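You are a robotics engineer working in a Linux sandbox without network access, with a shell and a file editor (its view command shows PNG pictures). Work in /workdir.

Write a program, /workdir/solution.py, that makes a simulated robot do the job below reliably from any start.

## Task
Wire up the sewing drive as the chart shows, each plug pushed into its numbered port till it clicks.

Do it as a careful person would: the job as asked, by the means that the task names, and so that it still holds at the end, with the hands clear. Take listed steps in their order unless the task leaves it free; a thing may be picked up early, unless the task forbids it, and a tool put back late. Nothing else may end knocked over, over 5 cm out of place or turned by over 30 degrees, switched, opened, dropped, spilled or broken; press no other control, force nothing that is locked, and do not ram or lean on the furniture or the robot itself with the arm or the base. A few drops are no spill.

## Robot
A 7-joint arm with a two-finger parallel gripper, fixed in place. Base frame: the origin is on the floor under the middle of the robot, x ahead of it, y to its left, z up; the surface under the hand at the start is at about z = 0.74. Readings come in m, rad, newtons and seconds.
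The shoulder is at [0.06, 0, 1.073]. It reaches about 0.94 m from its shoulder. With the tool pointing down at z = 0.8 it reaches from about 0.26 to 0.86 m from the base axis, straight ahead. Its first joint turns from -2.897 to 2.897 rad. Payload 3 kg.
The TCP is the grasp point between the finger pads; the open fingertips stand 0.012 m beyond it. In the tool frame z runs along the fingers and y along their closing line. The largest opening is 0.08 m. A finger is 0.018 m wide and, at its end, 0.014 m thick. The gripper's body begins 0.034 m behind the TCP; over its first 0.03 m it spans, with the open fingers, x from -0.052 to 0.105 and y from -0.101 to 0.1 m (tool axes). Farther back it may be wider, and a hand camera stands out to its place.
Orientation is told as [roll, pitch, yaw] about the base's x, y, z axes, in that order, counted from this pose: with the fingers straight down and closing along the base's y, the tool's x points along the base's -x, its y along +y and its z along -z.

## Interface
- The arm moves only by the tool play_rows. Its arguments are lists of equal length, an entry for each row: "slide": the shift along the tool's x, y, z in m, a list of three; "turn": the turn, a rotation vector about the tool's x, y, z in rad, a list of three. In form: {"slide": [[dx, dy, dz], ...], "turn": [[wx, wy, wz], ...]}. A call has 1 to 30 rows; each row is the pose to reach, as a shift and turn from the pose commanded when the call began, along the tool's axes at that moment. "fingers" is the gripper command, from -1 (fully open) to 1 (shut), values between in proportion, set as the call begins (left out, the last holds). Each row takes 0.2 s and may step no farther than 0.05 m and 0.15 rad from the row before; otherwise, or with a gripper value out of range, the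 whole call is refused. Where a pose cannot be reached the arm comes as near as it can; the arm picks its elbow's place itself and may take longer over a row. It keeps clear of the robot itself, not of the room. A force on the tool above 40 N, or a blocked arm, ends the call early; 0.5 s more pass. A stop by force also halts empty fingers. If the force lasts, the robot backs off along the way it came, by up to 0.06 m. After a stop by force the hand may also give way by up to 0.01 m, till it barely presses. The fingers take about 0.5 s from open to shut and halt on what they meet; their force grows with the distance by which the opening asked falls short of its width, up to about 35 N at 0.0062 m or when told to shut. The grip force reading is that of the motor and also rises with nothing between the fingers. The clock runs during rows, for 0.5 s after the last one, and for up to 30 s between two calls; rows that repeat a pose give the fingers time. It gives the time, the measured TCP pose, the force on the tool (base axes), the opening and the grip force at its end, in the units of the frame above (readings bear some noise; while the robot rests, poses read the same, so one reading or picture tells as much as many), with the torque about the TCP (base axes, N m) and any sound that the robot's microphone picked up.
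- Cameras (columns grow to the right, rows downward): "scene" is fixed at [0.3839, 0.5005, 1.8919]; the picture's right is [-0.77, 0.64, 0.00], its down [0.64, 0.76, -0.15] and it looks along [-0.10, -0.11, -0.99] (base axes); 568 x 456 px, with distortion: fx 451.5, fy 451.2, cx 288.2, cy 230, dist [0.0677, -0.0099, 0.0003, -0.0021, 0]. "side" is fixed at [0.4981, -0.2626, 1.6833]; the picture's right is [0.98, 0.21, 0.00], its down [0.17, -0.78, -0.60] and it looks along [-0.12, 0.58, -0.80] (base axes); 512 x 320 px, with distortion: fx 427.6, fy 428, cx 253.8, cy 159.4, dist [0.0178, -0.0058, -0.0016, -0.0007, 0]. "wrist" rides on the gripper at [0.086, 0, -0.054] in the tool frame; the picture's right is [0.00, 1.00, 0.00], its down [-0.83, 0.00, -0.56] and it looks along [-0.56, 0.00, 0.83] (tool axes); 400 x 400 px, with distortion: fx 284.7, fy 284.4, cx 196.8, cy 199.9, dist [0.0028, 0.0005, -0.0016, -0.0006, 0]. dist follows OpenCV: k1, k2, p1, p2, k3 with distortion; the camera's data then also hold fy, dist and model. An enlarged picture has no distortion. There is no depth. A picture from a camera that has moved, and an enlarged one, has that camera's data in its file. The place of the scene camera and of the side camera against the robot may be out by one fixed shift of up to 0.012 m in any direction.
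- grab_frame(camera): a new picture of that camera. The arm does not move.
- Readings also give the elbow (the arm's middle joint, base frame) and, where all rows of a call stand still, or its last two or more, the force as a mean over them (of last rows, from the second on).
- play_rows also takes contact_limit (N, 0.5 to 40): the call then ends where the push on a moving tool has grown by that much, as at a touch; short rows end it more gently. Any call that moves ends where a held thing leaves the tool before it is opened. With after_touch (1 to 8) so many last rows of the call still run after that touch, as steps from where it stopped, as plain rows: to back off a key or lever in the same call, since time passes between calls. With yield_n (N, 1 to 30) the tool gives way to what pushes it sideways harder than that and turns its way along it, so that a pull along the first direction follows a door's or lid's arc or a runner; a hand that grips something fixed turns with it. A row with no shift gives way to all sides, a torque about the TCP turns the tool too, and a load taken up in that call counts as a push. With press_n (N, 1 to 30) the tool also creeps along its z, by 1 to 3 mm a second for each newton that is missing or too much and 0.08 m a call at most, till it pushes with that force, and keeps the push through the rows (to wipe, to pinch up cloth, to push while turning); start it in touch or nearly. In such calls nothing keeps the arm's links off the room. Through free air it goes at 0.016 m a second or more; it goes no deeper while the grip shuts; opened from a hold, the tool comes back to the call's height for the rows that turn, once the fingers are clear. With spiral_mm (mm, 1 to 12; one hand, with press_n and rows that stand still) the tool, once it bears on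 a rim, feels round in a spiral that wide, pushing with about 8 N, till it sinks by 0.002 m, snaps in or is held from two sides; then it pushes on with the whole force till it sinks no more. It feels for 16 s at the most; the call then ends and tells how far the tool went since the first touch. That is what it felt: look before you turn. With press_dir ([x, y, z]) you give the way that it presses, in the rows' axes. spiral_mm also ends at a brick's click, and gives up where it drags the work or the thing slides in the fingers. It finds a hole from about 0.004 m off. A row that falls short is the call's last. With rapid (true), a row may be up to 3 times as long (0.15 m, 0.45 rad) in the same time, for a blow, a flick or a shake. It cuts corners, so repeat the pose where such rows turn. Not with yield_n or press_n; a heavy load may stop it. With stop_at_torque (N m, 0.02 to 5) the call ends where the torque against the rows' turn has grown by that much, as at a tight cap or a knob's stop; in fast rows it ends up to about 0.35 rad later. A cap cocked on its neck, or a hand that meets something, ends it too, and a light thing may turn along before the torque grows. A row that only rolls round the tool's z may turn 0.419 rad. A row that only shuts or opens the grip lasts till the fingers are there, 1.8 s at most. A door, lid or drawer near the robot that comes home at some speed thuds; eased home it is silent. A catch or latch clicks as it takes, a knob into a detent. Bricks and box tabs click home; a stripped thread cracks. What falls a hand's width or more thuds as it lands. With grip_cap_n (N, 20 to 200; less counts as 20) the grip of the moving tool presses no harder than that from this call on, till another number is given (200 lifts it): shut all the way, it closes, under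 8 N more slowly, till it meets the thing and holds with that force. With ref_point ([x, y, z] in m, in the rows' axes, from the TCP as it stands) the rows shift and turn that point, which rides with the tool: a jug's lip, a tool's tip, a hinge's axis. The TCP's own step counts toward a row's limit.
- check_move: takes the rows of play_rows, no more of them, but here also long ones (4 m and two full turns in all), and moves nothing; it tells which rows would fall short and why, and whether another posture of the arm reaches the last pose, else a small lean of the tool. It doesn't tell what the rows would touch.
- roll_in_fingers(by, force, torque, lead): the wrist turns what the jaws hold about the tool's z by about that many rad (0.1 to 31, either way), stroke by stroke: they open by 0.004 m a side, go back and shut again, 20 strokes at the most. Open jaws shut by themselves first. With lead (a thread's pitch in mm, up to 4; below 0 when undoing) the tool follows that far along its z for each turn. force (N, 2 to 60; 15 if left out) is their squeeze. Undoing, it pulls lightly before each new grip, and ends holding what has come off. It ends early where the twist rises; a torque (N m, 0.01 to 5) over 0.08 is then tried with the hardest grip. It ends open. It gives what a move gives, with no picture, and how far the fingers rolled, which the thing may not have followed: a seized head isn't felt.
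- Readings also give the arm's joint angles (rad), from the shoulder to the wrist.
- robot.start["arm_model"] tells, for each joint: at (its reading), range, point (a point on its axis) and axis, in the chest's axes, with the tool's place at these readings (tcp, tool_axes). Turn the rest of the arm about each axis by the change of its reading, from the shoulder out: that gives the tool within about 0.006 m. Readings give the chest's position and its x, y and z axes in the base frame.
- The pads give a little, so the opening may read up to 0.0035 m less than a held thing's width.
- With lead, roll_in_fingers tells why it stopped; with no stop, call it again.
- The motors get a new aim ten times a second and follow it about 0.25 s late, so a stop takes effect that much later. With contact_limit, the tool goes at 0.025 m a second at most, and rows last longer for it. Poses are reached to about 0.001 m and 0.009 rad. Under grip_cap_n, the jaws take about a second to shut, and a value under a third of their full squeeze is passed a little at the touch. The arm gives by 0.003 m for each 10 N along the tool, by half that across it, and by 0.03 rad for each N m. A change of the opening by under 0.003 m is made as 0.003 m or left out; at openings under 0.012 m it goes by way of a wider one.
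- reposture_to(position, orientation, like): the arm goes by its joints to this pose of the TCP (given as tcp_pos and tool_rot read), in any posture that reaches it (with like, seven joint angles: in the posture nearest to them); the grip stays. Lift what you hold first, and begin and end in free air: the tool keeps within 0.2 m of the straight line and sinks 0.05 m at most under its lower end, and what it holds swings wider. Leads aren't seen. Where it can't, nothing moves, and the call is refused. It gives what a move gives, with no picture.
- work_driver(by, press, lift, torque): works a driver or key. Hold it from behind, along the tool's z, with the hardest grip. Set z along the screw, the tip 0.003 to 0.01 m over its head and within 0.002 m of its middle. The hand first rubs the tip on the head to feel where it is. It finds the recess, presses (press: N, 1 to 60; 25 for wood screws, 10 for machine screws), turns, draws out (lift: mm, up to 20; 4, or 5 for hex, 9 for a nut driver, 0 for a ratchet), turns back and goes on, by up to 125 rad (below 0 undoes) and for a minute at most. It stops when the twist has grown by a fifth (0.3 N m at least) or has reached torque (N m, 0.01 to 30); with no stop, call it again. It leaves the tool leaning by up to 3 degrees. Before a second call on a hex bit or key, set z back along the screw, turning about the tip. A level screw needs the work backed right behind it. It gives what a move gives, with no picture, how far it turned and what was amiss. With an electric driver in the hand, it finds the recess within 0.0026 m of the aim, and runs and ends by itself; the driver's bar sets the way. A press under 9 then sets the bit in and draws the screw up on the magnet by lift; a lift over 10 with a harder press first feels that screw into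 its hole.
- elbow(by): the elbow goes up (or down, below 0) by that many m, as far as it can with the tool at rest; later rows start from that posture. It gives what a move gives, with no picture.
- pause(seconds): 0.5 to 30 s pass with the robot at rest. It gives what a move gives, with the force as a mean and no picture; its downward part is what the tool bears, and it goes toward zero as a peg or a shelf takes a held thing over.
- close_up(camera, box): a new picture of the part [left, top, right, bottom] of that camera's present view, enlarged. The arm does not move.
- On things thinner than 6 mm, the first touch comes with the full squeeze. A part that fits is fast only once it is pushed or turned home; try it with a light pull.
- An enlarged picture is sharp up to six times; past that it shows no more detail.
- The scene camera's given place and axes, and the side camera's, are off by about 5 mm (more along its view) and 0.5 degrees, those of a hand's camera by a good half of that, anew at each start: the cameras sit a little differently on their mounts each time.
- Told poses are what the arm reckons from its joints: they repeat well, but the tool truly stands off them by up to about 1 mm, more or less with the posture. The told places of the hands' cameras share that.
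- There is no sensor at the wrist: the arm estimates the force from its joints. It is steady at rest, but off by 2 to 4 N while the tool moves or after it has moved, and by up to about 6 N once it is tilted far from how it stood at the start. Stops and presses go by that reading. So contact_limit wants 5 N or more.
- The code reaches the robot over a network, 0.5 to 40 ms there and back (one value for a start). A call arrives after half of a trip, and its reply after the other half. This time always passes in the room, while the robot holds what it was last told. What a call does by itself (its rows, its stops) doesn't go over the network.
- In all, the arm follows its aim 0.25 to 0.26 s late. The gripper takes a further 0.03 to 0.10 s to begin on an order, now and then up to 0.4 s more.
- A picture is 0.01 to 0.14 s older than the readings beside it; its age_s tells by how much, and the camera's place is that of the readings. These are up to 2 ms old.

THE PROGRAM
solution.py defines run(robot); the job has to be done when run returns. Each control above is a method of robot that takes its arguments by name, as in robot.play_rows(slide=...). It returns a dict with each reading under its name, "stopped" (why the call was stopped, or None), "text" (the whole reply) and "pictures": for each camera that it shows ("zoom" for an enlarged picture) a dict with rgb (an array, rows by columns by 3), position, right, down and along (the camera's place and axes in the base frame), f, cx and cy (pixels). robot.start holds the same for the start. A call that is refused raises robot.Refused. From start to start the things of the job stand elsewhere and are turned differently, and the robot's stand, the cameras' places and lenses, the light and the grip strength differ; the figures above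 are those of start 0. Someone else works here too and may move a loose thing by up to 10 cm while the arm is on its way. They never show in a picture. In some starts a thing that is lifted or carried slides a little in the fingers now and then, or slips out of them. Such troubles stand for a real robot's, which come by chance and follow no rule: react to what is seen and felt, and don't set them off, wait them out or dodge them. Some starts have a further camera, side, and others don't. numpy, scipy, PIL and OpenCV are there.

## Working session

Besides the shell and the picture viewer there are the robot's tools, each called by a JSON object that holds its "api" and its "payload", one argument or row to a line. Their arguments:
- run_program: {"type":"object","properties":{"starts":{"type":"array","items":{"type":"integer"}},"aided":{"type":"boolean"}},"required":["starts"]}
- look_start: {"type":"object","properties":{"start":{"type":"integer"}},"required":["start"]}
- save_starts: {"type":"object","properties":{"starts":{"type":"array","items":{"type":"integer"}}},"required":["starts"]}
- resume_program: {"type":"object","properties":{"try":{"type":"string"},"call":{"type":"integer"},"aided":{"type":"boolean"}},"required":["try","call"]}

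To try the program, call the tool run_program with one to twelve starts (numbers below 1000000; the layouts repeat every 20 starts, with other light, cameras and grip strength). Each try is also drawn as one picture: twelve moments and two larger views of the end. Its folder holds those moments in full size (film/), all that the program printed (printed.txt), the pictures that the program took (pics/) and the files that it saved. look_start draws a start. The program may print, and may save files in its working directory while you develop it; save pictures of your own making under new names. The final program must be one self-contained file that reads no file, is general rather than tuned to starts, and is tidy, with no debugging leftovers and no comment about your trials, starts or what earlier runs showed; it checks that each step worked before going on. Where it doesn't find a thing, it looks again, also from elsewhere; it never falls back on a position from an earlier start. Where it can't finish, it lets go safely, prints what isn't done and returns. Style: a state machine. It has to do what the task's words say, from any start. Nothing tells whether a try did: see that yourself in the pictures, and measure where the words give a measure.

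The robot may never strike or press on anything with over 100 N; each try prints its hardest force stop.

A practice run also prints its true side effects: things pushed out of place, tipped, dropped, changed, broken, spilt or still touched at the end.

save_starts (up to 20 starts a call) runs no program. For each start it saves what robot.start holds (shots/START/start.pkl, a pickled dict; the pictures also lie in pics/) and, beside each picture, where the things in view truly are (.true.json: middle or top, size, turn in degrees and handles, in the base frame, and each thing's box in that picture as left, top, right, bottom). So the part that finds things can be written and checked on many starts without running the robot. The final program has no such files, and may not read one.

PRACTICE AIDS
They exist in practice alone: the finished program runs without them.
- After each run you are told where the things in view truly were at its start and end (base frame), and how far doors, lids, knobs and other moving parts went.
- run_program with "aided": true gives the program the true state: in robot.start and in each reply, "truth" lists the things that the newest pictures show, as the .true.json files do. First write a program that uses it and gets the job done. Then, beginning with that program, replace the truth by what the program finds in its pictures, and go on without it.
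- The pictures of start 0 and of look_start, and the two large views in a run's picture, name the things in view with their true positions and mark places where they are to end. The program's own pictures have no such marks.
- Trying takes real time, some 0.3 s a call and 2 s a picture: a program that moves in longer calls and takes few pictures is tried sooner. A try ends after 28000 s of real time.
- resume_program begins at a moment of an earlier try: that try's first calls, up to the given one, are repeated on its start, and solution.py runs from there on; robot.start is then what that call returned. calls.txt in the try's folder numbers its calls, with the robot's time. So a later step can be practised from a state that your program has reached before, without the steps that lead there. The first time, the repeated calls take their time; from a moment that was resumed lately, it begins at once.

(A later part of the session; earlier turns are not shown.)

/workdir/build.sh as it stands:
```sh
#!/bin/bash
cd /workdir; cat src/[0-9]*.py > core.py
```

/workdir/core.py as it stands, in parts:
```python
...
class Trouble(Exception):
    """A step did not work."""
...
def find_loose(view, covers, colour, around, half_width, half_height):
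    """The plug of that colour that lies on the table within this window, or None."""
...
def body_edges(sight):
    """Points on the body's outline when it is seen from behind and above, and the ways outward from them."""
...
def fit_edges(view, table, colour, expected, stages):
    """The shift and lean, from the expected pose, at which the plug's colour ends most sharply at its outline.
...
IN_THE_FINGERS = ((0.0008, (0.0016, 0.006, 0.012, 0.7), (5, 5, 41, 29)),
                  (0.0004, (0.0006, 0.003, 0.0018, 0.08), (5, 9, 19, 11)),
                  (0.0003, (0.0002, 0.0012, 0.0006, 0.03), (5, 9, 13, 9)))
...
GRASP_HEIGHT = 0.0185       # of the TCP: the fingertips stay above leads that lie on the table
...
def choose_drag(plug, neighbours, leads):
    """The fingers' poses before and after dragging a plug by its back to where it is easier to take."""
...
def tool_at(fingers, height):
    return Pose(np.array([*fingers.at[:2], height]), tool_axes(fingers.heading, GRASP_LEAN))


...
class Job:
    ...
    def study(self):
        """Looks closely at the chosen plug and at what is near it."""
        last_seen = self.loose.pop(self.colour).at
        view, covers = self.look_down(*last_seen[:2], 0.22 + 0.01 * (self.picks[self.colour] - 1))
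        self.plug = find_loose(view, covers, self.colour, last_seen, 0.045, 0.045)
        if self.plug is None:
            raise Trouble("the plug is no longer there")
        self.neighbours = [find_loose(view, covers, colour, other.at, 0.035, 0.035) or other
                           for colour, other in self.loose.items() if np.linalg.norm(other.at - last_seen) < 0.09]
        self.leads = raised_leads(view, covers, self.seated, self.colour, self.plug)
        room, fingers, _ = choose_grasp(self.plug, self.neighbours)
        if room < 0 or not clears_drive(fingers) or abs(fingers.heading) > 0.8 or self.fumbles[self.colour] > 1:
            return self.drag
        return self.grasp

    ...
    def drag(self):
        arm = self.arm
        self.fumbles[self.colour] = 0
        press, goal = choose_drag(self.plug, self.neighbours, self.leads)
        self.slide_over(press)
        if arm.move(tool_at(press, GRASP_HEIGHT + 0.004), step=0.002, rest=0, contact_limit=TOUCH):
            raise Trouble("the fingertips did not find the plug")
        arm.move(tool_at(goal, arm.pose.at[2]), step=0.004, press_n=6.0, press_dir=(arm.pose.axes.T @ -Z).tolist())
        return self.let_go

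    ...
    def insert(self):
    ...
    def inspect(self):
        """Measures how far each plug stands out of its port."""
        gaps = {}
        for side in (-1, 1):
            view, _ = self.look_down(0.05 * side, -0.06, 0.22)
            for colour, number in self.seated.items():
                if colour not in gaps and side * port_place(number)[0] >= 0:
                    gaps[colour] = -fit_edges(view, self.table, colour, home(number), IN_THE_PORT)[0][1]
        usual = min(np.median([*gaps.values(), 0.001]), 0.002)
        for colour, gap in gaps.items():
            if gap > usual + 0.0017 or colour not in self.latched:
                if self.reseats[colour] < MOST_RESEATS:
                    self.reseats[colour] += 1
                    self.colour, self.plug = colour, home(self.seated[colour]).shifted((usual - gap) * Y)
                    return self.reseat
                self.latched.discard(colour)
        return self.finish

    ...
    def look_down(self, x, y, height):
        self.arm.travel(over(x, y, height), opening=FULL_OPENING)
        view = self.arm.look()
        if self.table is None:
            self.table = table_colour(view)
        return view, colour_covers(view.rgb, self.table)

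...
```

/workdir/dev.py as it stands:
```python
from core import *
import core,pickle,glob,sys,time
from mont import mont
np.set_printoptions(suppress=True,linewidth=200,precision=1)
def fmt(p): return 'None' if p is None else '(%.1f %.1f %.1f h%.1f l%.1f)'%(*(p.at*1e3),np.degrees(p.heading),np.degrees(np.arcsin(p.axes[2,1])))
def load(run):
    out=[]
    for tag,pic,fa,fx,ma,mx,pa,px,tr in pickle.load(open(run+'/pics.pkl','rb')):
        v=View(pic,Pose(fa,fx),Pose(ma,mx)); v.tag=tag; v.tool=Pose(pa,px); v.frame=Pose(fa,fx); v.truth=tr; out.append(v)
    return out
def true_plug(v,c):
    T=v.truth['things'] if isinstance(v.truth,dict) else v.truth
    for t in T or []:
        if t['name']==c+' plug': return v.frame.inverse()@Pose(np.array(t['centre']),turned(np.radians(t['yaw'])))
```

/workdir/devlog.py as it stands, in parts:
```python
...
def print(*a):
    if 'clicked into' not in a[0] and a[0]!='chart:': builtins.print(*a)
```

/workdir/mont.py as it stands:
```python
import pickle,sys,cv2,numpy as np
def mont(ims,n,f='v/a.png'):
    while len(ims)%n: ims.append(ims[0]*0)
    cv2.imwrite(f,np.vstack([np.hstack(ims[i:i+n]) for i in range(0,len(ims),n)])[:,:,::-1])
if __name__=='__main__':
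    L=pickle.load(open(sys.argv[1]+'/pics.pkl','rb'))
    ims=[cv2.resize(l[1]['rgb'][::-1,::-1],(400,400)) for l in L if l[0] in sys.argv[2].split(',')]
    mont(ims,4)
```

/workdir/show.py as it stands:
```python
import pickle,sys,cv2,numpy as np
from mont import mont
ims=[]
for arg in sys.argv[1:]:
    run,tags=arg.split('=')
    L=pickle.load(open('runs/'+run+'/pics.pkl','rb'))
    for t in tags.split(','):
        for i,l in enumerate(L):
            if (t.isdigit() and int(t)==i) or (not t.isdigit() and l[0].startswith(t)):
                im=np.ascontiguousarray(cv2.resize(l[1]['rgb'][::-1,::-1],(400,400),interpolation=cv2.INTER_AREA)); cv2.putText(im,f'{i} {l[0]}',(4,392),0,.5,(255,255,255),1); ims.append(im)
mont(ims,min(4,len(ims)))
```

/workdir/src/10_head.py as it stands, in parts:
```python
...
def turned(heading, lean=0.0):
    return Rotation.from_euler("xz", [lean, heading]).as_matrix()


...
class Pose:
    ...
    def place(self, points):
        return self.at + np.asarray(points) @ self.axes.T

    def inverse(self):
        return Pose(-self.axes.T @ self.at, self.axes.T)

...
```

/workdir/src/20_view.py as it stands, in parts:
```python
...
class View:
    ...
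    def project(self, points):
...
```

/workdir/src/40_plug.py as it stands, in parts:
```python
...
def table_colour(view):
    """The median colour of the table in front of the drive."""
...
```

View /workdir/v/a.png

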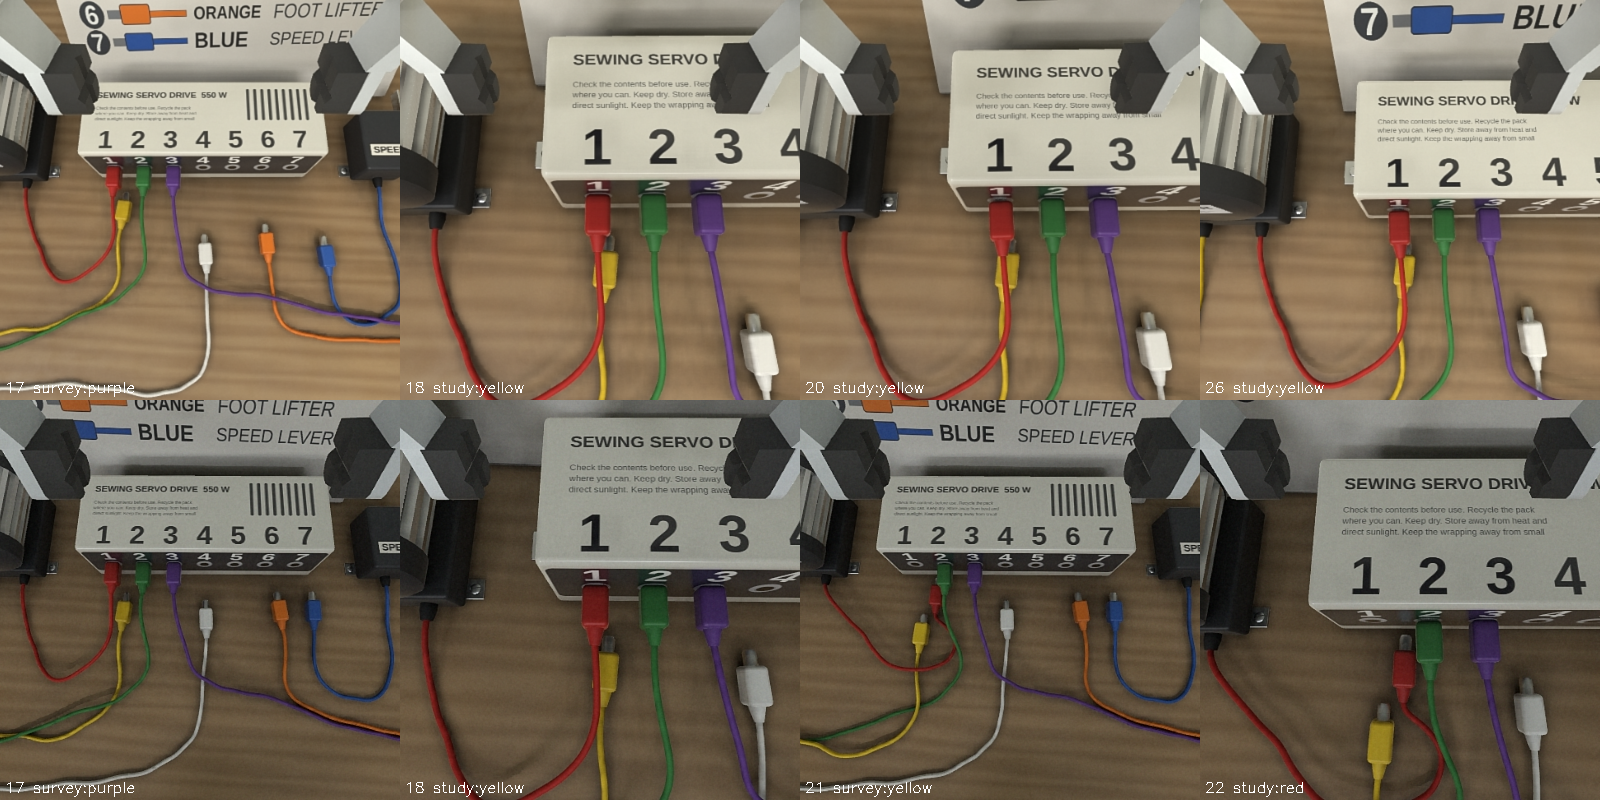

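```bash
cd /workdir && python3 - <<'E'
import re
p='src/80_job.py'; s=open(p).read()
s=s.replace('''        view, covers = self.look_down(*last_seen[:2], 0.22 + 0.01 * (self.picks[self.colour] - 1))
        self.plug = find_loose(view, covers, self.colour, last_seen, 0.045, 0.045)
        if self.plug is None:
            raise Trouble("the plug is no longer there")
''','''        for aside in (0.0, 0.05, -0.05):
            view, covers = self.look_down(last_seen[0] + aside, last_seen[1], 0.21 + 0.01 * self.picks[self.colour])
            self.plug = find_loose(view, covers, self.colour, last_seen, 0.045, 0.045)
            if self.plug:
                break
        else:
            raise Trouble("the plug is no longer there")
''')
s=s.replace("press, goal = choose_drag(self.plug, self.neighbours, self.leads)","press, goal = choose_drag(self.plug, self.neighbours + list(map(home, self.seated.values())), self.leads)")
s=s.replace("gap > usual + 0.0017","gap > usual + 0.0025")
open(p,'w').write(s)
E
./build.sh; cat core.py devlog.py > solution.py
```

```text
(no output)
```

{"api": "run_program", "payload": {
  "starts": [0,12,13,14,15,16,19,30,31,37],
  "aided": true
}}

```text
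start 0: the program ran to its end; ended at 230 s after 161 calls; force stops 0; side effects: none; picture: runs/015_start0/film.png
truly, at the start (base frame, m): red lead middle [0.208, 0.522, 0.744]; red plug middle [0.265, 0.504, 0.748], turned -52.0 degrees; yellow lead middle [0.2, 0.504, 0.744]; yellow plug middle [0.328, 0.488, 0.748], turned -52.0 degrees; green lead middle [0.168, 0.49, 0.743]; green plug middle [0.348, 0.445, 0.748], turned -42.0 degrees; white lead middle [0.137, 0.481, 0.743]; white plug middle [0.378, 0.388, 0.748], turned -53.0 degrees; blue lead middle [0.503, 0.232, 0.744]; blue plug middle [0.484, 0.3, 0.748], turned -46.0 degrees; orange lead middle [0.509, 0.182, 0.743]; orange plug middle [0.469, 0.336, 0.748], turned -46.0 degrees; purple lead middle [0.508, 0.142, 0.743]; purple plug middle [0.445, 0.366, 0.748], turned -38.0 degrees; wiring chart middle [0.592, 0.592, 0.873], turned -44.0 degrees
truly, at the end (base frame, m): red lead middle [0.271, 0.503, 0.757]; red plug middle [0.364, 0.512, 0.78], turned -45.0 degrees; yellow lead middle [0.28, 0.473, 0.754]; yellow plug middle [0.438, 0.438, 0.781], turned -45.0 degrees; green lead middle [0.187, 0.508, 0.748]; green plug middle [0.388, 0.487, 0.78], turned -45.0 degrees; white lead middle [0.183, 0.489, 0.746]; white plug middle [0.462, 0.414, 0.78], turned -47.0 degrees; blue lead middle [0.504, 0.271, 0.756]; blue plug middle [0.512, 0.364, 0.78], turned -46.0 degrees; orange lead middle [0.508, 0.217, 0.751]; orange plug middle [0.487, 0.388, 0.78], turned -45.0 degrees; purple lead middle [0.49, 0.21, 0.748]; purple plug middle [0.413, 0.463, 0.78], turned -45.0 degrees; wiring chart middle [0.592, 0.592, 0.873], turned -44.0 degrees
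done: all plugs are home in their ports

start 12: the program ran to its end; ended at 231 s after 159 calls; force stops 0; side effects: none; picture: runs/015_start12/film.png
truly, at the start (base frame, m): red lead middle [0.255, 0.482, 0.744]; red plug middle [0.316, 0.476, 0.748], turned -43.0 degrees; yellow lead middle [0.221, 0.459, 0.744]; yellow plug middle [0.331, 0.423, 0.748], turned -46.0 degrees; green lead middle [0.217, 0.449, 0.743]; green plug middle [0.419, 0.396, 0.748], turned -39.0 degrees; white lead middle [0.177, 0.449, 0.743]; white plug middle [0.434, 0.361, 0.748], turned -50.0 degrees; blue lead middle [0.544, 0.19, 0.744]; blue plug middle [0.537, 0.249, 0.748], turned -53.0 degrees; orange lead middle [0.537, 0.14, 0.743]; orange plug middle [0.478, 0.288, 0.748], turned -40.0 degrees; purple lead middle [0.53, 0.097, 0.743]; purple plug middle [0.434, 0.298, 0.748], turned -45.0 degrees
truly, at the end (base frame, m): red lead middle [0.306, 0.467, 0.757]; red plug middle [0.399, 0.477, 0.78], turned -45.0 degrees; yellow lead middle [0.316, 0.437, 0.755]; yellow plug middle [0.473, 0.403, 0.78], turned -45.0 degrees; green lead middle [0.223, 0.464, 0.75]; green plug middle [0.424, 0.452, 0.78], turned -45.0 degrees; white lead middle [0.214, 0.454, 0.747]; white plug middle [0.498, 0.378, 0.78], turned -45.0 degrees; blue lead middle [0.538, 0.236, 0.756]; blue plug middle [0.548, 0.328, 0.78], turned -45.0 degrees; orange lead middle [0.543, 0.184, 0.754]; orange plug middle [0.523, 0.353, 0.781], turned -45.0 degrees; purple lead middle [0.522, 0.184, 0.749]; purple plug middle [0.449, 0.427, 0.78], turned -45.0 degrees; wiring chart middle [0.65, 0.536, 0.873], turned -45.0 degrees
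done: all plugs are home in their ports

start 13: the program ran to its end; ended at 238 s after 167 calls; force stops 0; side effects: none; picture: runs/015_start13/film.png
truly, at the start (base frame, m): red lead middle [0.324, 0.465, 0.744]; red plug middle [0.377, 0.429, 0.748], turned -46.0 degrees; yellow lead middle [0.314, 0.455, 0.744]; yellow plug middle [0.438, 0.427, 0.748], turned -37.0 degrees; green lead middle [0.272, 0.45, 0.743]; green plug middle [0.455, 0.384, 0.748], turned -48.0 degrees; white lead middle [0.244, 0.444, 0.743]; white plug middle [0.487, 0.346, 0.748], turned -45.0 degrees; blue lead middle [0.609, 0.185, 0.744]; blue plug middle [0.58, 0.242, 0.748], turned -44.0 degrees; orange lead middle [0.612, 0.155, 0.743]; orange plug middle [0.578, 0.312, 0.748], turned -51.0 degrees; purple lead middle [0.604, 0.1, 0.743]; purple plug middle [0.51, 0.311, 0.748], turned -42.0 degrees
truly, at the end (base frame, m): red lead middle [0.376, 0.468, 0.758]; red plug middle [0.47, 0.477, 0.78], turned -45.0 degrees; yellow lead middle [0.384, 0.439, 0.753]; yellow plug middle [0.544, 0.403, 0.78], turned -46.0 degrees; green lead middle [0.292, 0.475, 0.748]; green plug middle [0.494, 0.452, 0.78], turned -45.0 degrees; white lead middle [0.284, 0.462, 0.747]; white plug middle [0.569, 0.378, 0.78], turned -45.0 degrees; blue lead middle [0.61, 0.235, 0.757]; blue plug middle [0.618, 0.328, 0.78], turned -45.0 degrees; orange lead middle [0.615, 0.18, 0.753]; orange plug middle [0.593, 0.353, 0.78], turned -45.0 degrees; purple lead middle [0.591, 0.183, 0.749]; purple plug middle [0.519, 0.427, 0.78], turned -45.0 degrees; wiring chart middle [0.69, 0.57, 0.873], turned -48.0 degrees
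done: all plugs are home in their ports

start 14: the program ran to its end; ended at 233 s after 164 calls; force stops 0; side effects: none; picture: runs/015_start14/film.png
truly, at the start (base frame, m): red lead middle [0.372, 0.433, 0.744]; red plug middle [0.439, 0.418, 0.748], turned -41.0 degrees; yellow lead middle [0.332, 0.416, 0.744]; yellow plug middle [0.444, 0.37, 0.748], turned -48.0 degrees; green lead middle [0.302, 0.408, 0.743]; green plug middle [0.475, 0.323, 0.748], turned -46.0 degrees; white lead middle [0.28, 0.41, 0.743]; white plug middle [0.53, 0.316, 0.748], turned -46.0 degrees; blue lead middle [0.645, 0.156, 0.744]; blue plug middle [0.63, 0.215, 0.748], turned -52.0 degrees; orange lead middle [0.643, 0.099, 0.743]; orange plug middle [0.598, 0.234, 0.748], turned -50.0 degrees; purple lead middle [0.639, 0.059, 0.743]; purple plug middle [0.563, 0.251, 0.748], turned -46.0 degrees
truly, at the end (base frame, m): red lead middle [0.412, 0.433, 0.756]; red plug middle [0.505, 0.441, 0.78], turned -45.0 degrees; yellow lead middle [0.423, 0.402, 0.755]; yellow plug middle [0.579, 0.367, 0.78], turned -44.0 degrees; green lead middle [0.335, 0.434, 0.749]; green plug middle [0.53, 0.417, 0.78], turned -44.0 degrees; white lead middle [0.323, 0.416, 0.747]; white plug middle [0.604, 0.342, 0.78], turned -45.0 degrees; blue lead middle [0.645, 0.2, 0.756]; blue plug middle [0.654, 0.293, 0.78], turned -44.0 degrees; orange lead middle [0.649, 0.149, 0.753]; orange plug middle [0.629, 0.318, 0.78], turned -45.0 degrees; purple lead middle [0.625, 0.154, 0.749]; purple plug middle [0.555, 0.392, 0.78], turned -45.0 degrees; wiring chart middle [0.753, 0.506, 0.873], turned -44.0 degrees
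done: all plugs are home in their ports

start 15: the program ran to its end; ended at 235 s after 165 calls; force stops 0; side effects: none; picture: runs/015_start15/film.png
truly, at the start (base frame, m): red lead middle [0.218, 0.524, 0.744]; red plug middle [0.285, 0.518, 0.748], turned -52.0 degrees; yellow lead middle [0.204, 0.496, 0.744]; yellow plug middle [0.325, 0.478, 0.748], turned -42.0 degrees; green lead middle [0.171, 0.492, 0.743]; green plug middle [0.362, 0.444, 0.748], turned -49.0 degrees; white lead middle [0.136, 0.478, 0.743]; white plug middle [0.372, 0.378, 0.748], turned -38.0 degrees; blue lead middle [0.523, 0.228, 0.744]; blue plug middle [0.531, 0.299, 0.748], turned -44.0 degrees; orange lead middle [0.506, 0.158, 0.743]; orange plug middle [0.456, 0.294, 0.748], turned -41.0 degrees; purple lead middle [0.496, 0.135, 0.743]; purple plug middle [0.394, 0.346, 0.748], turned -47.0 degrees
truly, at the end (base frame, m): red lead middle [0.271, 0.503, 0.756]; red plug middle [0.364, 0.512, 0.78], turned -46.0 degrees; yellow lead middle [0.28, 0.473, 0.755]; yellow plug middle [0.438, 0.438, 0.781], turned -45.0 degrees; green lead middle [0.188, 0.507, 0.748]; green plug middle [0.388, 0.487, 0.78], turned -45.0 degrees; white lead middle [0.178, 0.497, 0.747]; white plug middle [0.463, 0.413, 0.78], turned -45.0 degrees; blue lead middle [0.504, 0.271, 0.755]; blue plug middle [0.512, 0.364, 0.78], turned -45.0 degrees; orange lead middle [0.508, 0.219, 0.751]; orange plug middle [0.488, 0.388, 0.78], turned -45.0 degrees; purple lead middle [0.491, 0.211, 0.748]; purple plug middle [0.413, 0.463, 0.78], turned -45.0 degrees; wiring chart middle [0.585, 0.612, 0.873], turned -44.0 degrees
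done: all plugs are home in their ports

start 16: the program ran to its end; ended at 228 s after 162 calls; force stops 0; side effects: none; picture: runs/015_start16/film.png
truly, at the start (base frame, m): red lead middle [0.331, 0.548, 0.744]; red plug middle [0.402, 0.534, 0.748], turned -52.0 degrees; yellow lead middle [0.315, 0.536, 0.744]; yellow plug middle [0.45, 0.521, 0.748], turned -52.0 degrees; green lead middle [0.267, 0.512, 0.743]; green plug middle [0.437, 0.423, 0.748], turned -37.0 degrees; white lead middle [0.243, 0.513, 0.743]; white plug middle [0.484, 0.41, 0.748], turned -41.0 degrees; blue lead middle [0.614, 0.249, 0.744]; blue plug middle [0.586, 0.304, 0.748], turned -41.0 degrees; orange lead middle [0.608, 0.213, 0.743]; orange plug middle [0.546, 0.365, 0.748], turned -42.0 degrees; purple lead middle [0.607, 0.174, 0.743]; purple plug middle [0.52, 0.394, 0.748], turned -42.0 degrees
truly, at the end (base frame, m): red lead middle [0.377, 0.538, 0.756]; red plug middle [0.47, 0.548, 0.78], turned -46.0 degrees; yellow lead middle [0.386, 0.508, 0.754]; yellow plug middle [0.544, 0.473, 0.78], turned -45.0 degrees; green lead middle [0.293, 0.545, 0.747]; green plug middle [0.495, 0.522, 0.779], turned -44.0 degrees; white lead middle [0.283, 0.532, 0.747]; white plug middle [0.569, 0.449, 0.78], turned -45.0 degrees; blue lead middle [0.61, 0.306, 0.757]; blue plug middle [0.618, 0.399, 0.78], turned -44.0 degrees; orange lead middle [0.617, 0.251, 0.751]; orange plug middle [0.593, 0.424, 0.781], turned -45.0 degrees; purple lead middle [0.593, 0.252, 0.748]; purple plug middle [0.519, 0.498, 0.78], turned -45.0 degrees; wiring chart middle [0.736, 0.599, 0.873], turned -43.0 degrees
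done: all plugs are home in their ports

start 19: the program ran to its end; ended at 260 s after 175 calls; force stops 0; side effects: none; picture: runs/015_start19/film.png
truly, at the start (base frame, m): red lead middle [0.219, 0.497, 0.744]; red plug middle [0.268, 0.458, 0.748], turned -43.0 degrees; yellow lead middle [0.212, 0.492, 0.744]; yellow plug middle [0.342, 0.481, 0.748], turned -50.0 degrees; green lead middle [0.163, 0.484, 0.743]; green plug middle [0.346, 0.412, 0.748], turned -52.0 degrees; white lead middle [0.143, 0.486, 0.743]; white plug middle [0.407, 0.403, 0.748], turned -43.0 degrees; blue lead middle [0.508, 0.242, 0.744]; blue plug middle [0.508, 0.319, 0.748], turned -46.0 degrees; orange lead middle [0.513, 0.186, 0.743]; orange plug middle [0.478, 0.347, 0.748], turned -39.0 degrees; purple lead middle [0.506, 0.143, 0.743]; purple plug middle [0.432, 0.373, 0.748], turned -42.0 degrees; wiring chart middle [0.581, 0.607, 0.873], turned -47.0 degrees
truly, at the end (base frame, m): red lead middle [0.27, 0.504, 0.758]; red plug middle [0.363, 0.512, 0.78], turned -45.0 degrees; yellow lead middle [0.28, 0.47, 0.754]; yellow plug middle [0.438, 0.438, 0.781], turned -45.0 degrees; green lead middle [0.196, 0.499, 0.747]; green plug middle [0.388, 0.487, 0.779], turned -44.0 degrees; white lead middle [0.172, 0.496, 0.747]; white plug middle [0.463, 0.413, 0.78], turned -45.0 degrees; blue lead middle [0.503, 0.271, 0.756]; blue plug middle [0.512, 0.364, 0.78], turned -44.0 degrees; orange lead middle [0.507, 0.219, 0.751]; orange plug middle [0.487, 0.388, 0.78], turned -45.0 degrees; purple lead middle [0.49, 0.207, 0.748]; purple plug middle [0.413, 0.463, 0.78], turned -45.0 degrees; wiring chart middle [0.581, 0.607, 0.873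], turned -47.0 degrees
done: all plugs are home in their ports

start 30: the program ran to its end; ended at 289 s after 186 calls; force stops 0; side effects: none; picture: runs/015_start30/film.png
truly, at the start (base frame, m): red lead middle [0.58, 0.245, 0.744]; red plug middle [0.635, 0.201, 0.748], turned -83.0 degrees; yellow lead middle [0.554, 0.243, 0.744]; yellow plug middle [0.633, 0.128, 0.748], turned -88.0 degrees; green lead middle [0.499, 0.28, 0.743]; green plug middle [0.559, 0.109, 0.748], turned -96.0 degrees; white lead middle [0.49, 0.294, 0.743]; white plug middle [0.623, 0.077, 0.748], turned -92.0 degrees; blue lead middle [0.554, -0.16, 0.744]; blue plug middle [0.559, -0.111, 0.748], turned -97.0 degrees; orange lead middle [0.519, -0.185, 0.743]; orange plug middle [0.571, -0.057, 0.748], turned -96.0 degrees; purple lead middle [0.506, -0.209, 0.743]; purple plug middle [0.616, -0.018, 0.748], turned -91.0 degrees
truly, at the end (base frame, m): red lead middle [0.597, 0.214, 0.757]; red plug middle [0.669, 0.155, 0.781], turned -90.0 degrees; yellow lead middle [0.583, 0.19, 0.754]; yellow plug middle [0.669, 0.05, 0.78], turned -90.0 degrees; green lead middle [0.543, 0.28, 0.75]; green plug middle [0.669, 0.12, 0.78], turned -90.0 degrees; white lead middle [0.529, 0.249, 0.748]; white plug middle [0.669, 0.015, 0.78], turned -90.0 degrees; blue lead middle [0.597, -0.116, 0.757]; blue plug middle [0.669, -0.055, 0.78], turned -90.0 degrees; orange lead middle [0.564, -0.152, 0.753]; orange plug middle [0.669, -0.02, 0.78], turned -89.0 degrees; purple lead middle [0.549, -0.135, 0.748]; purple plug middle [0.669, 0.085, 0.78], turned -89.0 degrees; wiring chart middle [0.889, 0.046, 0.873], turned -90.0 degrees
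done: all plugs are home in their ports

start 31: the program ran to its end; ended at 233 s after 162 calls; force stops 0; side effects: none; picture: runs/015_start31/film.png
truly, at the start (base frame, m): red lead middle [0.216, 0.501, 0.744]; red plug middle [0.266, 0.466, 0.748], turned -44.0 degrees; yellow lead middle [0.19, 0.484, 0.744]; yellow plug middle [0.299, 0.432, 0.748], turned -47.0 degrees; green lead middle [0.16, 0.483, 0.743]; green plug middle [0.336, 0.414, 0.748], turned -50.0 degrees; white lead middle [0.136, 0.478, 0.743]; white plug middle [0.379, 0.375, 0.748], turned -50.0 degrees; blue lead middle [0.498, 0.231, 0.744]; blue plug middle [0.47, 0.297, 0.748], turned -44.0 degrees; orange lead middle [0.502, 0.175, 0.743]; orange plug middle [0.444, 0.323, 0.748], turned -39.0 degrees; purple lead middle [0.499, 0.138, 0.743]; purple plug middle [0.409, 0.356, 0.748], turned -48.0 degrees
truly, at the end (base frame, m): red lead middle [0.27, 0.504, 0.758]; red plug middle [0.364, 0.512, 0.781], turned -45.0 degrees; yellow lead middle [0.281, 0.473, 0.755]; yellow plug middle [0.438, 0.438, 0.781], turned -45.0 degrees; green lead middle [0.205, 0.492, 0.749]; green plug middle [0.388, 0.487, 0.78], turned -45.0 degrees; white lead middle [0.196, 0.48, 0.747]; white plug middle [0.463, 0.413, 0.78], turned -45.0 degrees; blue lead middle [0.504, 0.27, 0.757]; blue plug middle [0.512, 0.364, 0.78], turned -45.0 degrees; orange lead middle [0.506, 0.22, 0.752]; orange plug middle [0.487, 0.388, 0.781], turned -45.0 degrees; purple lead middle [0.49, 0.212, 0.749]; purple plug middle [0.413, 0.463, 0.78], turned -45.0 degrees; wiring chart middle [0.585, 0.611, 0.873], turned -45.0 degrees
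done: all plugs are home in their ports

start 37: the program ran to its end; ended at 264 s after 187 calls; force stops 0; side effects: none; picture: runs/015_start37/film.png
truly, at the start (base frame, m): red lead middle [0.323, 0.47, 0.744]; red plug middle [0.377, 0.443, 0.748], turned -43.0 degrees; yellow lead middle [0.304, 0.451, 0.744]; yellow plug middle [0.428, 0.402, 0.748], turned -53.0 degrees; green lead middle [0.269, 0.446, 0.743]; green plug middle [0.453, 0.364, 0.748], turned -52.0 degrees; white lead middle [0.249, 0.449, 0.743]; white plug middle [0.517, 0.363, 0.748], turned -46.0 degrees; blue lead middle [0.608, 0.205, 0.744]; blue plug middle [0.597, 0.277, 0.748], turned -49.0 degrees; orange lead middle [0.604, 0.136, 0.743]; orange plug middle [0.543, 0.272, 0.748], turned -50.0 degrees; purple lead middle [0.605, 0.102, 0.743]; purple plug middle [0.52, 0.312, 0.748], turned -46.0 degrees; wiring chart middle [0.687, 0.576, 0.873], turned -47.0 degrees
truly, at the end (base frame, m): red lead middle [0.376, 0.468, 0.757]; red plug middle [0.469, 0.477, 0.78], turned -45.0 degrees; yellow lead middle [0.386, 0.438, 0.754]; yellow plug middle [0.544, 0.403, 0.78], turned -45.0 degrees; green lead middle [0.303, 0.464, 0.749]; green plug middle [0.494, 0.452, 0.78], turned -45.0 degrees; white lead middle [0.278, 0.458, 0.747]; white plug middle [0.569, 0.378, 0.78], turned -45.0 degrees; blue lead middle [0.609, 0.236, 0.755]; blue plug middle [0.618, 0.329, 0.78], turned -45.0 degrees; orange lead middle [0.616, 0.182, 0.752]; orange plug middle [0.593, 0.353, 0.78], turned -45.0 degrees; purple lead middle [0.599, 0.179, 0.748]; purple plug middle [0.519, 0.428, 0.78], turned -45.0 degrees; wiring chart middle [0.687, 0.576, 0.873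], turned -47.0 degrees
aim orange: the plug has slid in the fingers
done: all plugs are home in their ports
```

```bash
cd /workdir && cat > summ.py <<'E'
import sys,glob,re
for d in sorted(sum((glob.glob('runs/'+a+'*') for a in sys.argv[1:]),[])):
    L=open(d+'/out.txt').read().splitlines(); ev=[]; st=''; order=[]
    for l in L:
        if l and l[0]!=' ':
            st=l
            if l.split()[0] in('drag','tow','reseat','put_down'): ev.append(l)
            if l.startswith('study'): order.append(l.split()[1][:2])
        elif '!!' in l: ev.append(st+' !'+l[13:75].replace('stopped in row','row').replace('the force on the tool','F').split('changed')[0])
        elif 'spiral' in l: ev.append(st+' spiral'+(' snap' if 'snap' in l else ''))
        elif 'heard' in l and 'snap' not in l: ev.append(st+' '+re.search(r'heard: \w+',l).group())
        elif l.startswith('   *'): ev.append(l.strip())
    print(d[5:],' '.join(order),'|','; '.join(ev))
E
python3 summ.py 014 015
```

```text
014_start11 re gr pu ye wh or bl | 
014_start16 re gr pu ye ye ye ye ye ye ye ye ye ye wh or bl | grasp yellow !"row 12: F ; study yellow !'the plug is no longer there'); study yellow !'the plug is no longer there'); study yellow !'the plug is no longer there'); study yellow !'the plug is no longer there'); study yellow !'the plug is no longer there'); study yellow !'the plug is no longer there'); study yellow !'the plug is no longer there'); study yellow !'the plug is no longer there'); study yellow !'the plug is no longer there')
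014_start17 re gr pu ye wh or bl | 
014_start19 re gr pu ye ye re re re re re re re re re ye wh wh or bl | grasp yellow !"row 13: F ; carry yellow heard: pop; carry yellow !'row 8: F passed its limit at 4; put_down yellow; drag red; drag red !"row 11: F ; drag red; drag red !"row 11: F ; drag red; drag red !"row 11: F ; drag red; drag red !"row 11: F ; drag red; drag red !"row 11: F ; drag red; drag red !"row 10: F ; drag red; drag red !"row 11: F ; drag red; drag red !"row 11: F ; drag red; drag red !"row 11: F ; drag white; insert white spiral snap
014_start6 re gr pu ye wh wh wh wh or bl | grasp white !'a finger came down on something'); aim white !'the plug has slid in the fingers'); put_down white; aim white !'the plug has slid in the fingers'); put_down white
015_start0 gr wh pu ye re or bl | 
015_start12 gr pu wh ye re or bl | 
015_start13 wh ye re gr pu or bl | 
015_start14 gr wh pu ye re or bl | insert white spiral snap
015_start15 gr wh pu ye re or bl | 
015_start16 gr pu wh ye re or bl | 
015_start19 gr pu wh ye re or bl | insert white spiral; reseat white; insert white spiral snap
015_start30 wh pu ye re re gr or bl | drag red; insert red spiral; reseat red
015_start31 gr pu wh ye re or bl | 
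015_start37 gr pu wh ye re or or bl | aim orange !'the plug has slid in the fingers'); put_down orange
```

```bash
cd /workdir && grep -A62 -m1 'study red' runs/015_start30/out.txt | cut -c1-150; echo ......; grep -A12 -m1 'aim white' runs/015_start19/out.txt | cut -c1-150;  grep -A12 -m1 'reseat white' runs/015_start19/out.txt | cut -c1-150; echo .....; grep -A12 -m1 'aim white' runs/015_start14/out.txt | cut -c1-150
```

```text
study red
   #76 t115 [-152.8   17.9  140.4] F [-3.  -0.7 -0.2] w80.0  fingers
   #77 pic 18 true (-150.4 -41.5 9.2 h14.7)
   plug (-149.2 -41.6 8.0 h16.0) 
drag red
   #78 t117 [-149.8  -43.2   64.3] F [-1.3 -0.4 -1.5] w0.0  fingers
   #79 t120 [-148.6  -42.6   32.9] F [-2.9 -1.9 -0.3] w0.0  contact_limit
   #80 t121 [-149.4  -42.    31.2] F [-2.  -2.9  0.9] w0.0 4: the force on the tool changed by as much as was aske contact_limit
   #81 t123 [-149.   -61.9   30.2] F [-0.7 -1.   6.3] w0.0  press_n
let_go red
   #82 t125 [-149.   -62.2  112.9] F [-2.3 -2.5  0.7] w0.0 
survey red
   #83 t127 [-2.000e-01 -5.660e+01  2.804e+02] F [-2.1 -2.2 -0.6] w80.0  fingers
   #84 pic 19 true (-149.5 -47.5 9.2 h10.7)
study red
   #85 t129 [-153.5   10.5  149.8] F [-1.9 -3.1  0.8] w80.0  fingers
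   #86 pic 20 true (-149.5 -47.5 9.2 h10.7)
   plug (-148.6 -48.0 8.0 h11.7) 
grasp red
   #87 t132 [-147.6  -49.9   65.1] F [-2.1 -2.   0.2] w0.0  fingers
   #88 t134 [-148.4  -50.9   32. ] F [-2.2 -1.  -0.3] w0.0  contact_limit
   #89 t135 [-148.1  -51.    32. ] F [-2.2 -0.7  1.3] w22.0  fingers
   #90 t136 [-147.7  -50.7   33.2] F [-2.5 -2.6  0.7] w22.0 
   #91 t137 [-147.9  -51.    32. ] F [-1.8 -1.2  0.3] w22.0 
   #92 t138 [-148.4  -51.    18.3] F [-1.5 -2.2  0.7] w22.0  contact_limit
   #93 t139 [-148.4  -51.1   18.3] F [-1.6 -2.3  0.5] w15.4  fingers
carry red
   #94 t141 [-105.1  -42.    85.6] F [-2.6 -1.5  0.2] w15.4 
   #95 t143 [-104.4  -36.5   50. ] F [-0.7 -0.5  1.2] w15.4 
aim red
   #96 pic 21 true (-104.1 -32.5 41.2 h0.7)
   #97 pic 22 true (-104.1 -32.5 41.2 h0.7)
   #98 t144 [-106.6  -34.    51.4] F [-0.2 -2.  -0.1] w15.4 
   #99 t145 [-106.7  -33.9   50.2] F [-1.4 -0.7  0.1] w15.4 
   #100 t146 [-105.9  -34.1   51.2] F [-2.2 -1.8  0.1] w15.4 
   plug (-104.7 -29.9 40.3 h-0.1) tool lean 9.9
insert red
   #101 t151 [-104.3  -17.    50.4] F [  3.8 -16.6   4.4] w15.4  contact_limit
   #102 t167 [-104.   -14.1   51.8] F [-0.8 -2.7  0.8] w15.4 6: it sank and bears again, or is held from two sides press_n spiral_mm
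let_go red
   #103 t168 [-104.   -14.1   51.8] F [-1.2 -2.6  0.5] w15.4 
   #104 t169 [-104.   -14.1   51.8] F [-1.5 -2.4  0.7] w21.4  fingers
   #105 t171 [-104.6  -14.4  115. ] F [-2.1 -0.5 -1.8] w21.4 
survey red
   #106 t173 [  0.5 -56.5 279.8] F [-1.1 -2.8 -1.3] w80.0  fingers
   #107 pic 23 true (-103.7 -12.6 42.2 h0.7)
inspect red
   #108 t175 [-49.4   2.1 139.4] F [-0.6 -2.2  0.1] w80.0  fingers
   #109 pic 24 true (-103.7 -12.6 42.2 h0.7)
   #110 t177 [ 49.1   2.5 140.2] F [-1.6 -1.9  0.5] w80.0  fingers
   #111 pic 25 true (-103.7 -12.6 42.2 h0.7)
reseat red
   #112 t180 [-104.8  -16.1   84.2] F [-2.4 -1.9 -0.8] w21.0  fingers
   #113 t181 [-104.7  -15.8   84.9] F [-1.4 -1.7 -0.6] w21.0 
   #114 t183 [-104.9  -16.2   50.7] F [-1.7 -1.1  0.5] w21.0  contact_limit
   #115 t184 [-104.5  -16.5   50.6] F [ 1.  -1.4  0.9] w15.4  fingers
insert red
   #116 t186 [-104.6  -14.9   50.4] F [  0.2 -11.    2.9] w15.4 heard: snap  contact_limit
let_go red
   #117 t187 [-104.6  -14.9   50.3] F [-0.7 -5.   0.9] w15.4 
   #118 t189 [-104.6  -14.9   50.3] F [-2.  -1.2  1.8] w21.4  fingers
   #119 t191 [-104.9  -14.   116.2] F [-1.5 -2.9  1. ] w21.4 
survey red
......
aim white
   #63 pic 15 true (34.9 -31.3 40.3 h-0.1)
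   #64 pic 16 true (34.9 -31.3 40.3 h-0.1)
   #65 t94 [ 34.2 -34.9  47.9] F [-0.1 -0.8  1. ] w15.3 
   plug (34.7 -29.8 40.0 h0.2) tool lean 17.5
insert white
   #66 t99 [ 35.  -23.1  47.1] F [-1.  -0.3 -0.9] w15.3 22: the force on the tool changed by as much as was ask contact_limit
   #67 t107 [ 35.4 -22.3  47.2] F [-2.2 -1.3 -0.8] w15.3 6: it sank and bears again, or is held from two sides press_n spiral_mm
let_go white
   #68 t108 [ 35.4 -22.3  47.2] F [-2.2 -0.9  0.2] w15.3 
   #69 t110 [ 35.4 -22.4  46.5] F [-2.1 -0.1  0.8] w21.4  fingers
   #70 t111 [ 35.4 -22.7 115.6] F [-2.1 -1.1 -0.4] w21.4 
survey white
reseat white
   #77 t119 [ 35.2 -21.7  84.1] F [-0.2  1.1  1.2] w21.8  fingers
   #78 t120 [ 35.2 -20.8  85.4] F [-0.8 -0.9  0.7] w21.8 
   #79 t122 [ 35.3 -20.5  50.3] F [-1.4  0.3  2. ] w21.8  contact_limit
   #80 t123 [ 35.3 -20.5  50.4] F [-1.7  0.4  2.4] w15.3  fingers
insert white
   #81 t125 [ 35.1 -20.3  50.6] F [-1.6 -1.5  1. ] w15.0 10: the force on the tool changed by as much as was ask contact_limit
   #82 t133 [ 34.6 -14.9  52.3] F [-1.5 -4.3  0.8] w15.0 heard: snap 6: it sank and bears again, or is held from two sides press_n spiral_mm
let_go white
   #83 t134 [ 34.6 -14.9  52.3] F [-1.6 -3.   0.9] w15.0 
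   #84 t135 [ 34.6 -14.9  52.3] F [-1.8 -2.   1. ] w21.1  fingers
   #85 t137 [ 34.6 -15.2 114.9] F [-1.5  0.6  0.3] w21.1 
survey white
.....
aim white
   #46 pic 11 true (34.1 -30.2 42.3 h-0.3)
   #47 pic 12 true (34.1 -30.2 42.3 h-0.3)
   #48 t69 [ 34.8 -38.1  51. ] F [0.5 1.3 0.2] w15.4 
   #49 t70 [ 34.6 -37.7  52.2] F [ 1.6  1.4 -1. ] w15.4 
   #50 t70 [ 34.6 -37.8  52.1] F [ 0.   1.3 -1.6] w15.4 
   plug (34.9 -29.8 40.4 h0.0) tool lean 10.6
insert white
   #51 t76 [ 33.7 -19.1  50.4] F [ 0.2 -9.2  1.8] w15.4  contact_limit
   #52 t78 [ 33.8 -16.9  50.1] F [ 0.3 -2.9 -0.8] w15.4 heard: snap 6: it sank and bears again, or is held from two sides press_n spiral_mm
let_go white
   #53 t79 [ 33.8 -16.9  50.1] F [ 0.8 -1.1 -1.8] w15.4 
   #54 t80 [ 33.8 -16.9  49.4] F [ 0.3 -0.  -2.4] w21.4  fingers
```

```bash
cd /workdir && python3 show.py 015_start30=study:red,aim:red 015_start19=aim:white 015_start14=aim:white
```

```text
(no output)
```

View /workdir/v/a.png

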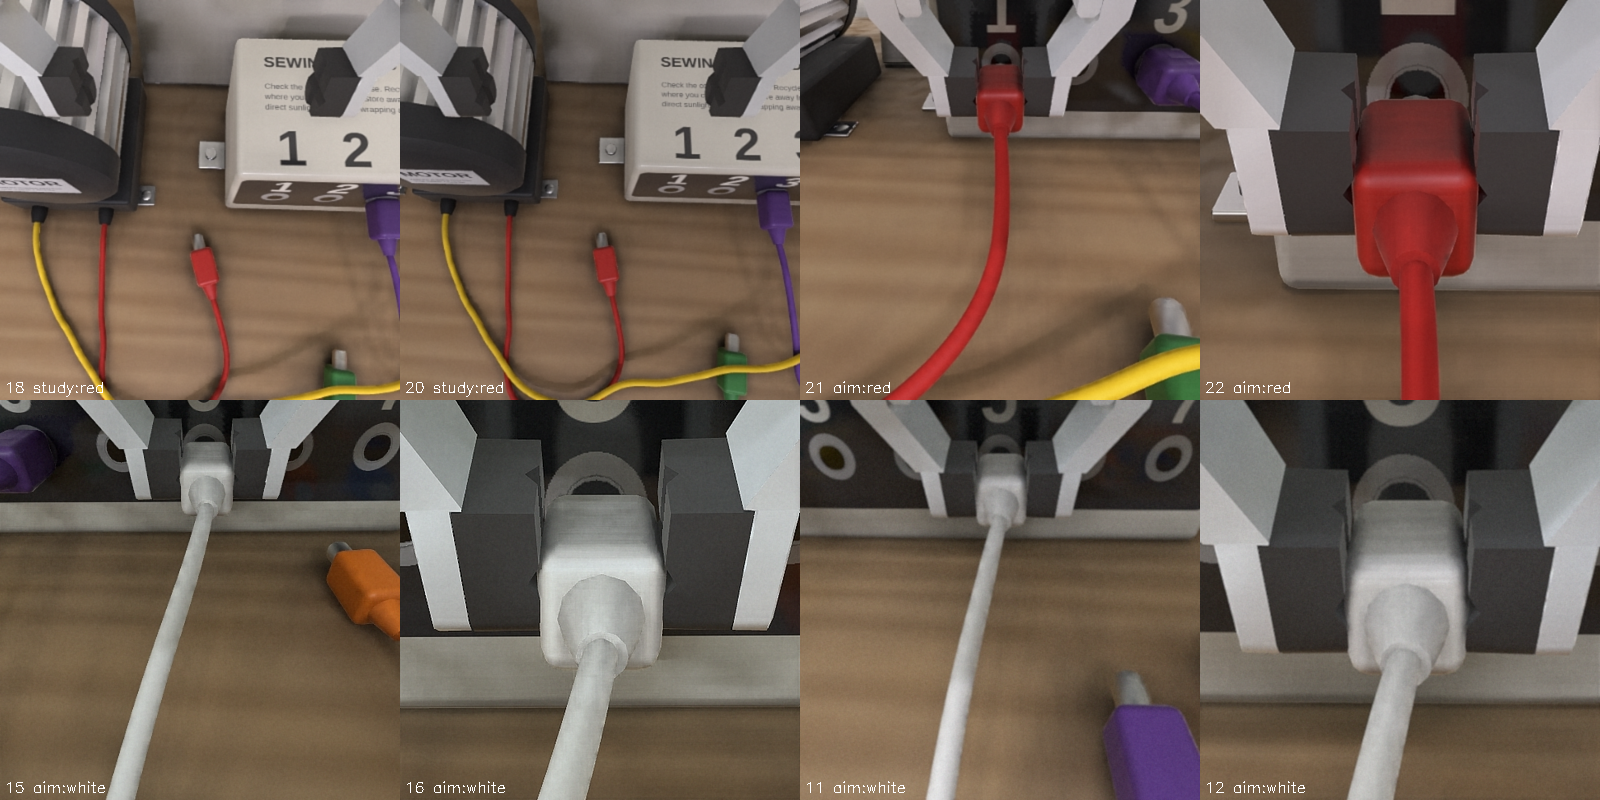

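```bash
cd /workdir && cat > t_aim.py <<'E'
from dev import *
import re
def aims(run):
    V=load(run); tab=table_colour(next(v for v in V if v.tag.startswith('survey')))
    for i,v in enumerate(V):
        if v.tag.startswith('aim') and V[i-1].tag==v.tag: yield i,v,tab
def expected(v):  # nominal grasp
    return v.tool@(tool_at(Pose(-0.003*Y,np.eye(3)),GRASP_HEIGHT).inverse()@Pose(0.008*Z,np.eye(3)))
if __name__=='__main__':
  for run in sorted(glob.glob('runs/015*')):
    out=[]
    for i,v,tab in aims(run):
        c=v.tag.split(':')[1]; e=expected(v); s,l,p=fit_edges(v,tab,c,e,IN_THE_FINGERS); f=e@Pose(s,turned(0,l)); t=true_plug(v,c)
        out.append('%s %+.0f° %.2f d%s'%(c[:2],np.degrees(l),p,np.round((f.at-t.at)*1e3,1)))
    print(run[9:],' | '.join(out))
E
python3 t_aim.py; python3 - <<'E'
import sys; sys.path.insert(0,'/workdir')
from t_aim import *
ims=[]
for run,idx in(('runs/015_start19',16),('runs/015_start14',12)):
  for i,v,tab in aims(run):
    if i!=idx: continue
    c='white'; e=expected(v); s,l,p=fit_edges(v,tab,c,e,IN_THE_FINGERS); f=e@Pose(s,turned(0,l))
    print([t for t in (v.truth['things'] if isinstance(v.truth,dict) else v.truth) if t['name']=='white plug'])
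    im=v.rgb.copy(); pts,_=body_edges(-e.inverse().place(v.camera.at))
    for P,col in((e,(0,0,255)),(f,(255,0,0))):
        for q in v.project(P.place(pts)): cv2.circle(im,(int(q[0]),int(q[1])),2,col,-1)
    ims.append(cv2.resize(im[::-1,::-1],(600,600)))
cv2.imwrite('/workdir/v/a.png',np.hstack(ims)[...,::-1])
E
```

```text
start0 gr +1° 0.79 d[ 0.4  0.1 -1.9] | wh +0° 0.76 d[-0.1 -0.  -1.2] | pu +0° 0.82 d[-0.1 -0.4 -1. ] | ye +5° 0.79 d[ 0.   1.9 -2.2] | re +0° 0.77 d[-0.2 -0.1 -1.5] | or +1° 0.76 d[-0.4 -0.  -0.9] | bl +1° 0.81 d[-0.2 -0.4 -0.8]
start12 gr +0° 0.81 d[ 0.4  0.7 -1.6] | pu +1° 0.82 d[ 0.4  0.6 -0.7] | wh -2° 0.71 d[ 0.5  0.5 -0.8] | ye +2° 0.79 d[ 0.1  0.3 -1. ] | re +1° 0.79 d[ 0.1  0.5 -1.3] | or +2° 0.77 d[ 0.5  1.3 -1. ] | bl +0° 0.85 d[ 0.   0.6 -1.3]
start13 wh -1° 0.65 d[-1.2  0.9 -0.9] | ye +2° 0.75 d[-1.3  1.5 -1.1] | re +1° 0.78 d[-1.1  0.8 -1.6] | gr +0° 0.77 d[-1.4  1.2 -0.3] | pu +1° 0.78 d[-1.5  1.1 -0.9] | or +2° 0.76 d[-1.2  0.9 -1. ] | bl +2° 0.79 d[-1.2  1.6 -1.1]
start14 gr +1° 0.74 d[ 1.3  1.  -2.5] | wh +1° 0.66 d[ 1.2  2.4 -3.7] | pu +3° 0.76 d[ 1.5  0.5 -2.7] | ye +2° 0.76 d[ 1.6  0.6 -2.8] | re +2° 0.73 d[ 1.2  0.8 -2.5] | or +1° 0.74 d[ 1.4  0.7 -2.4] | bl +2° 0.81 d[ 1.4  0.2 -2.5]
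start15 gr +0° 0.77 d[ 1.4 -0.2 -2.3] | wh -0° 0.69 d[ 0.7 -0.  -2.6] | pu +2° 0.76 d[ 0.2  0.8 -2.7] | ye +2° 0.78 d[ 0.5  0.3 -2.1] | re +1° 0.76 d[ 0.8  0.  -2. ] | or +0° 0.74 d[ 1.2 -1.  -2.4] | bl +1° 0.82 d[ 0.5 -0.5 -2.2]
start16 gr +3° 0.77 d[-1.8  0.7 -0.8] | pu +2° 0.75 d[-1.5  1.3 -1.5] | wh +1° 0.65 d[-1.2  1.7 -1.6] | ye +1° 0.75 d[-0.8  0.2 -0.9] | re +2° 0.75 d[-1.4  1.4 -2.1] | or +4° 0.74 d[-1.1  1.6 -1.6] | bl +3° 0.83 d[-1.5  1.4 -1.3]
start19 gr -1° 0.75 d[0.6 0.1 0.8] | pu +3° 0.83 d[ 1.1  1.3 -0.2] | wh -6° 0.65 d[ 0.9 -0.3  1. ] | ye +2° 0.82 d[ 0.4  1.2 -0.3] | re +2° 0.78 d[ 0.1  1.8 -0.5] | or +1° 0.81 d[ 1.1  1.8 -0.4] | bl +4° 0.86 d[ 0.7  1.2 -0.3]
start30 wh +0° 0.63 d[ 0.9  0.2 -0.8] | pu +2° 0.76 d[ 0.4  0.8 -1.9] | ye +4° 0.74 d[ 0.7  2.3 -1.8] | re +2° 0.74 d[ 0.9  0.7 -1.9] | gr +1° 0.75 d[ 0.2  1.2 -1.8] | or +2° 0.76 d[ 1.1  1.  -1.3] | bl +2° 0.84 d[ 0.4  1.2 -1. ]
start31 gr +1° 0.78 d[-0.4  1.3 -1.6] | pu +2° 0.84 d[ 0.5  1.5 -1.3] | wh -2° 0.68 d[-0.1  0.3 -0.2] | ye +3° 0.82 d[ 0.1  1.8 -1.2] | re +1° 0.77 d[ 0.2  1.6 -1.3] | or +2° 0.78 d[-0.5  1.2 -1.5] | bl +0° 0.82 d[ 0.5  1.1 -1. ]
start37 gr +2° 0.73 d[ 0.8  1.3 -1.8] | pu +0° 0.77 d[ 0.7  0.7 -1.4] | wh +0° 0.63 d[ 0.6  0.4 -1.3] | ye +1° 0.72 d[ 1.   1.9 -1.7] | re +2° 0.72 d[ 0.2  0.7 -1.8] | or -24° 0.54 d[ 1.1 -0.7  3.9] | or +1° 0.73 d[ 1.   1.4 -1.5] | bl +0° 0.77 d[ 0.5  0.3 -0.7]
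[{'name': 'white plug', 'centre': [0.45, 0.4, 0.78], 'size': [0.016, 0.016, 0.047], 'yaw': -45.0, 'tilt': 90, 'foot_top_z': [0.772, 0.788]}]
[{'name': 'white plug', 'centre': [0.592, 0.329, 0.78], 'size': [0.016, 0.016, 0.047], 'yaw': -45.0, 'tilt': 90, 'foot_top_z': [0.772, 0.788]}]
```

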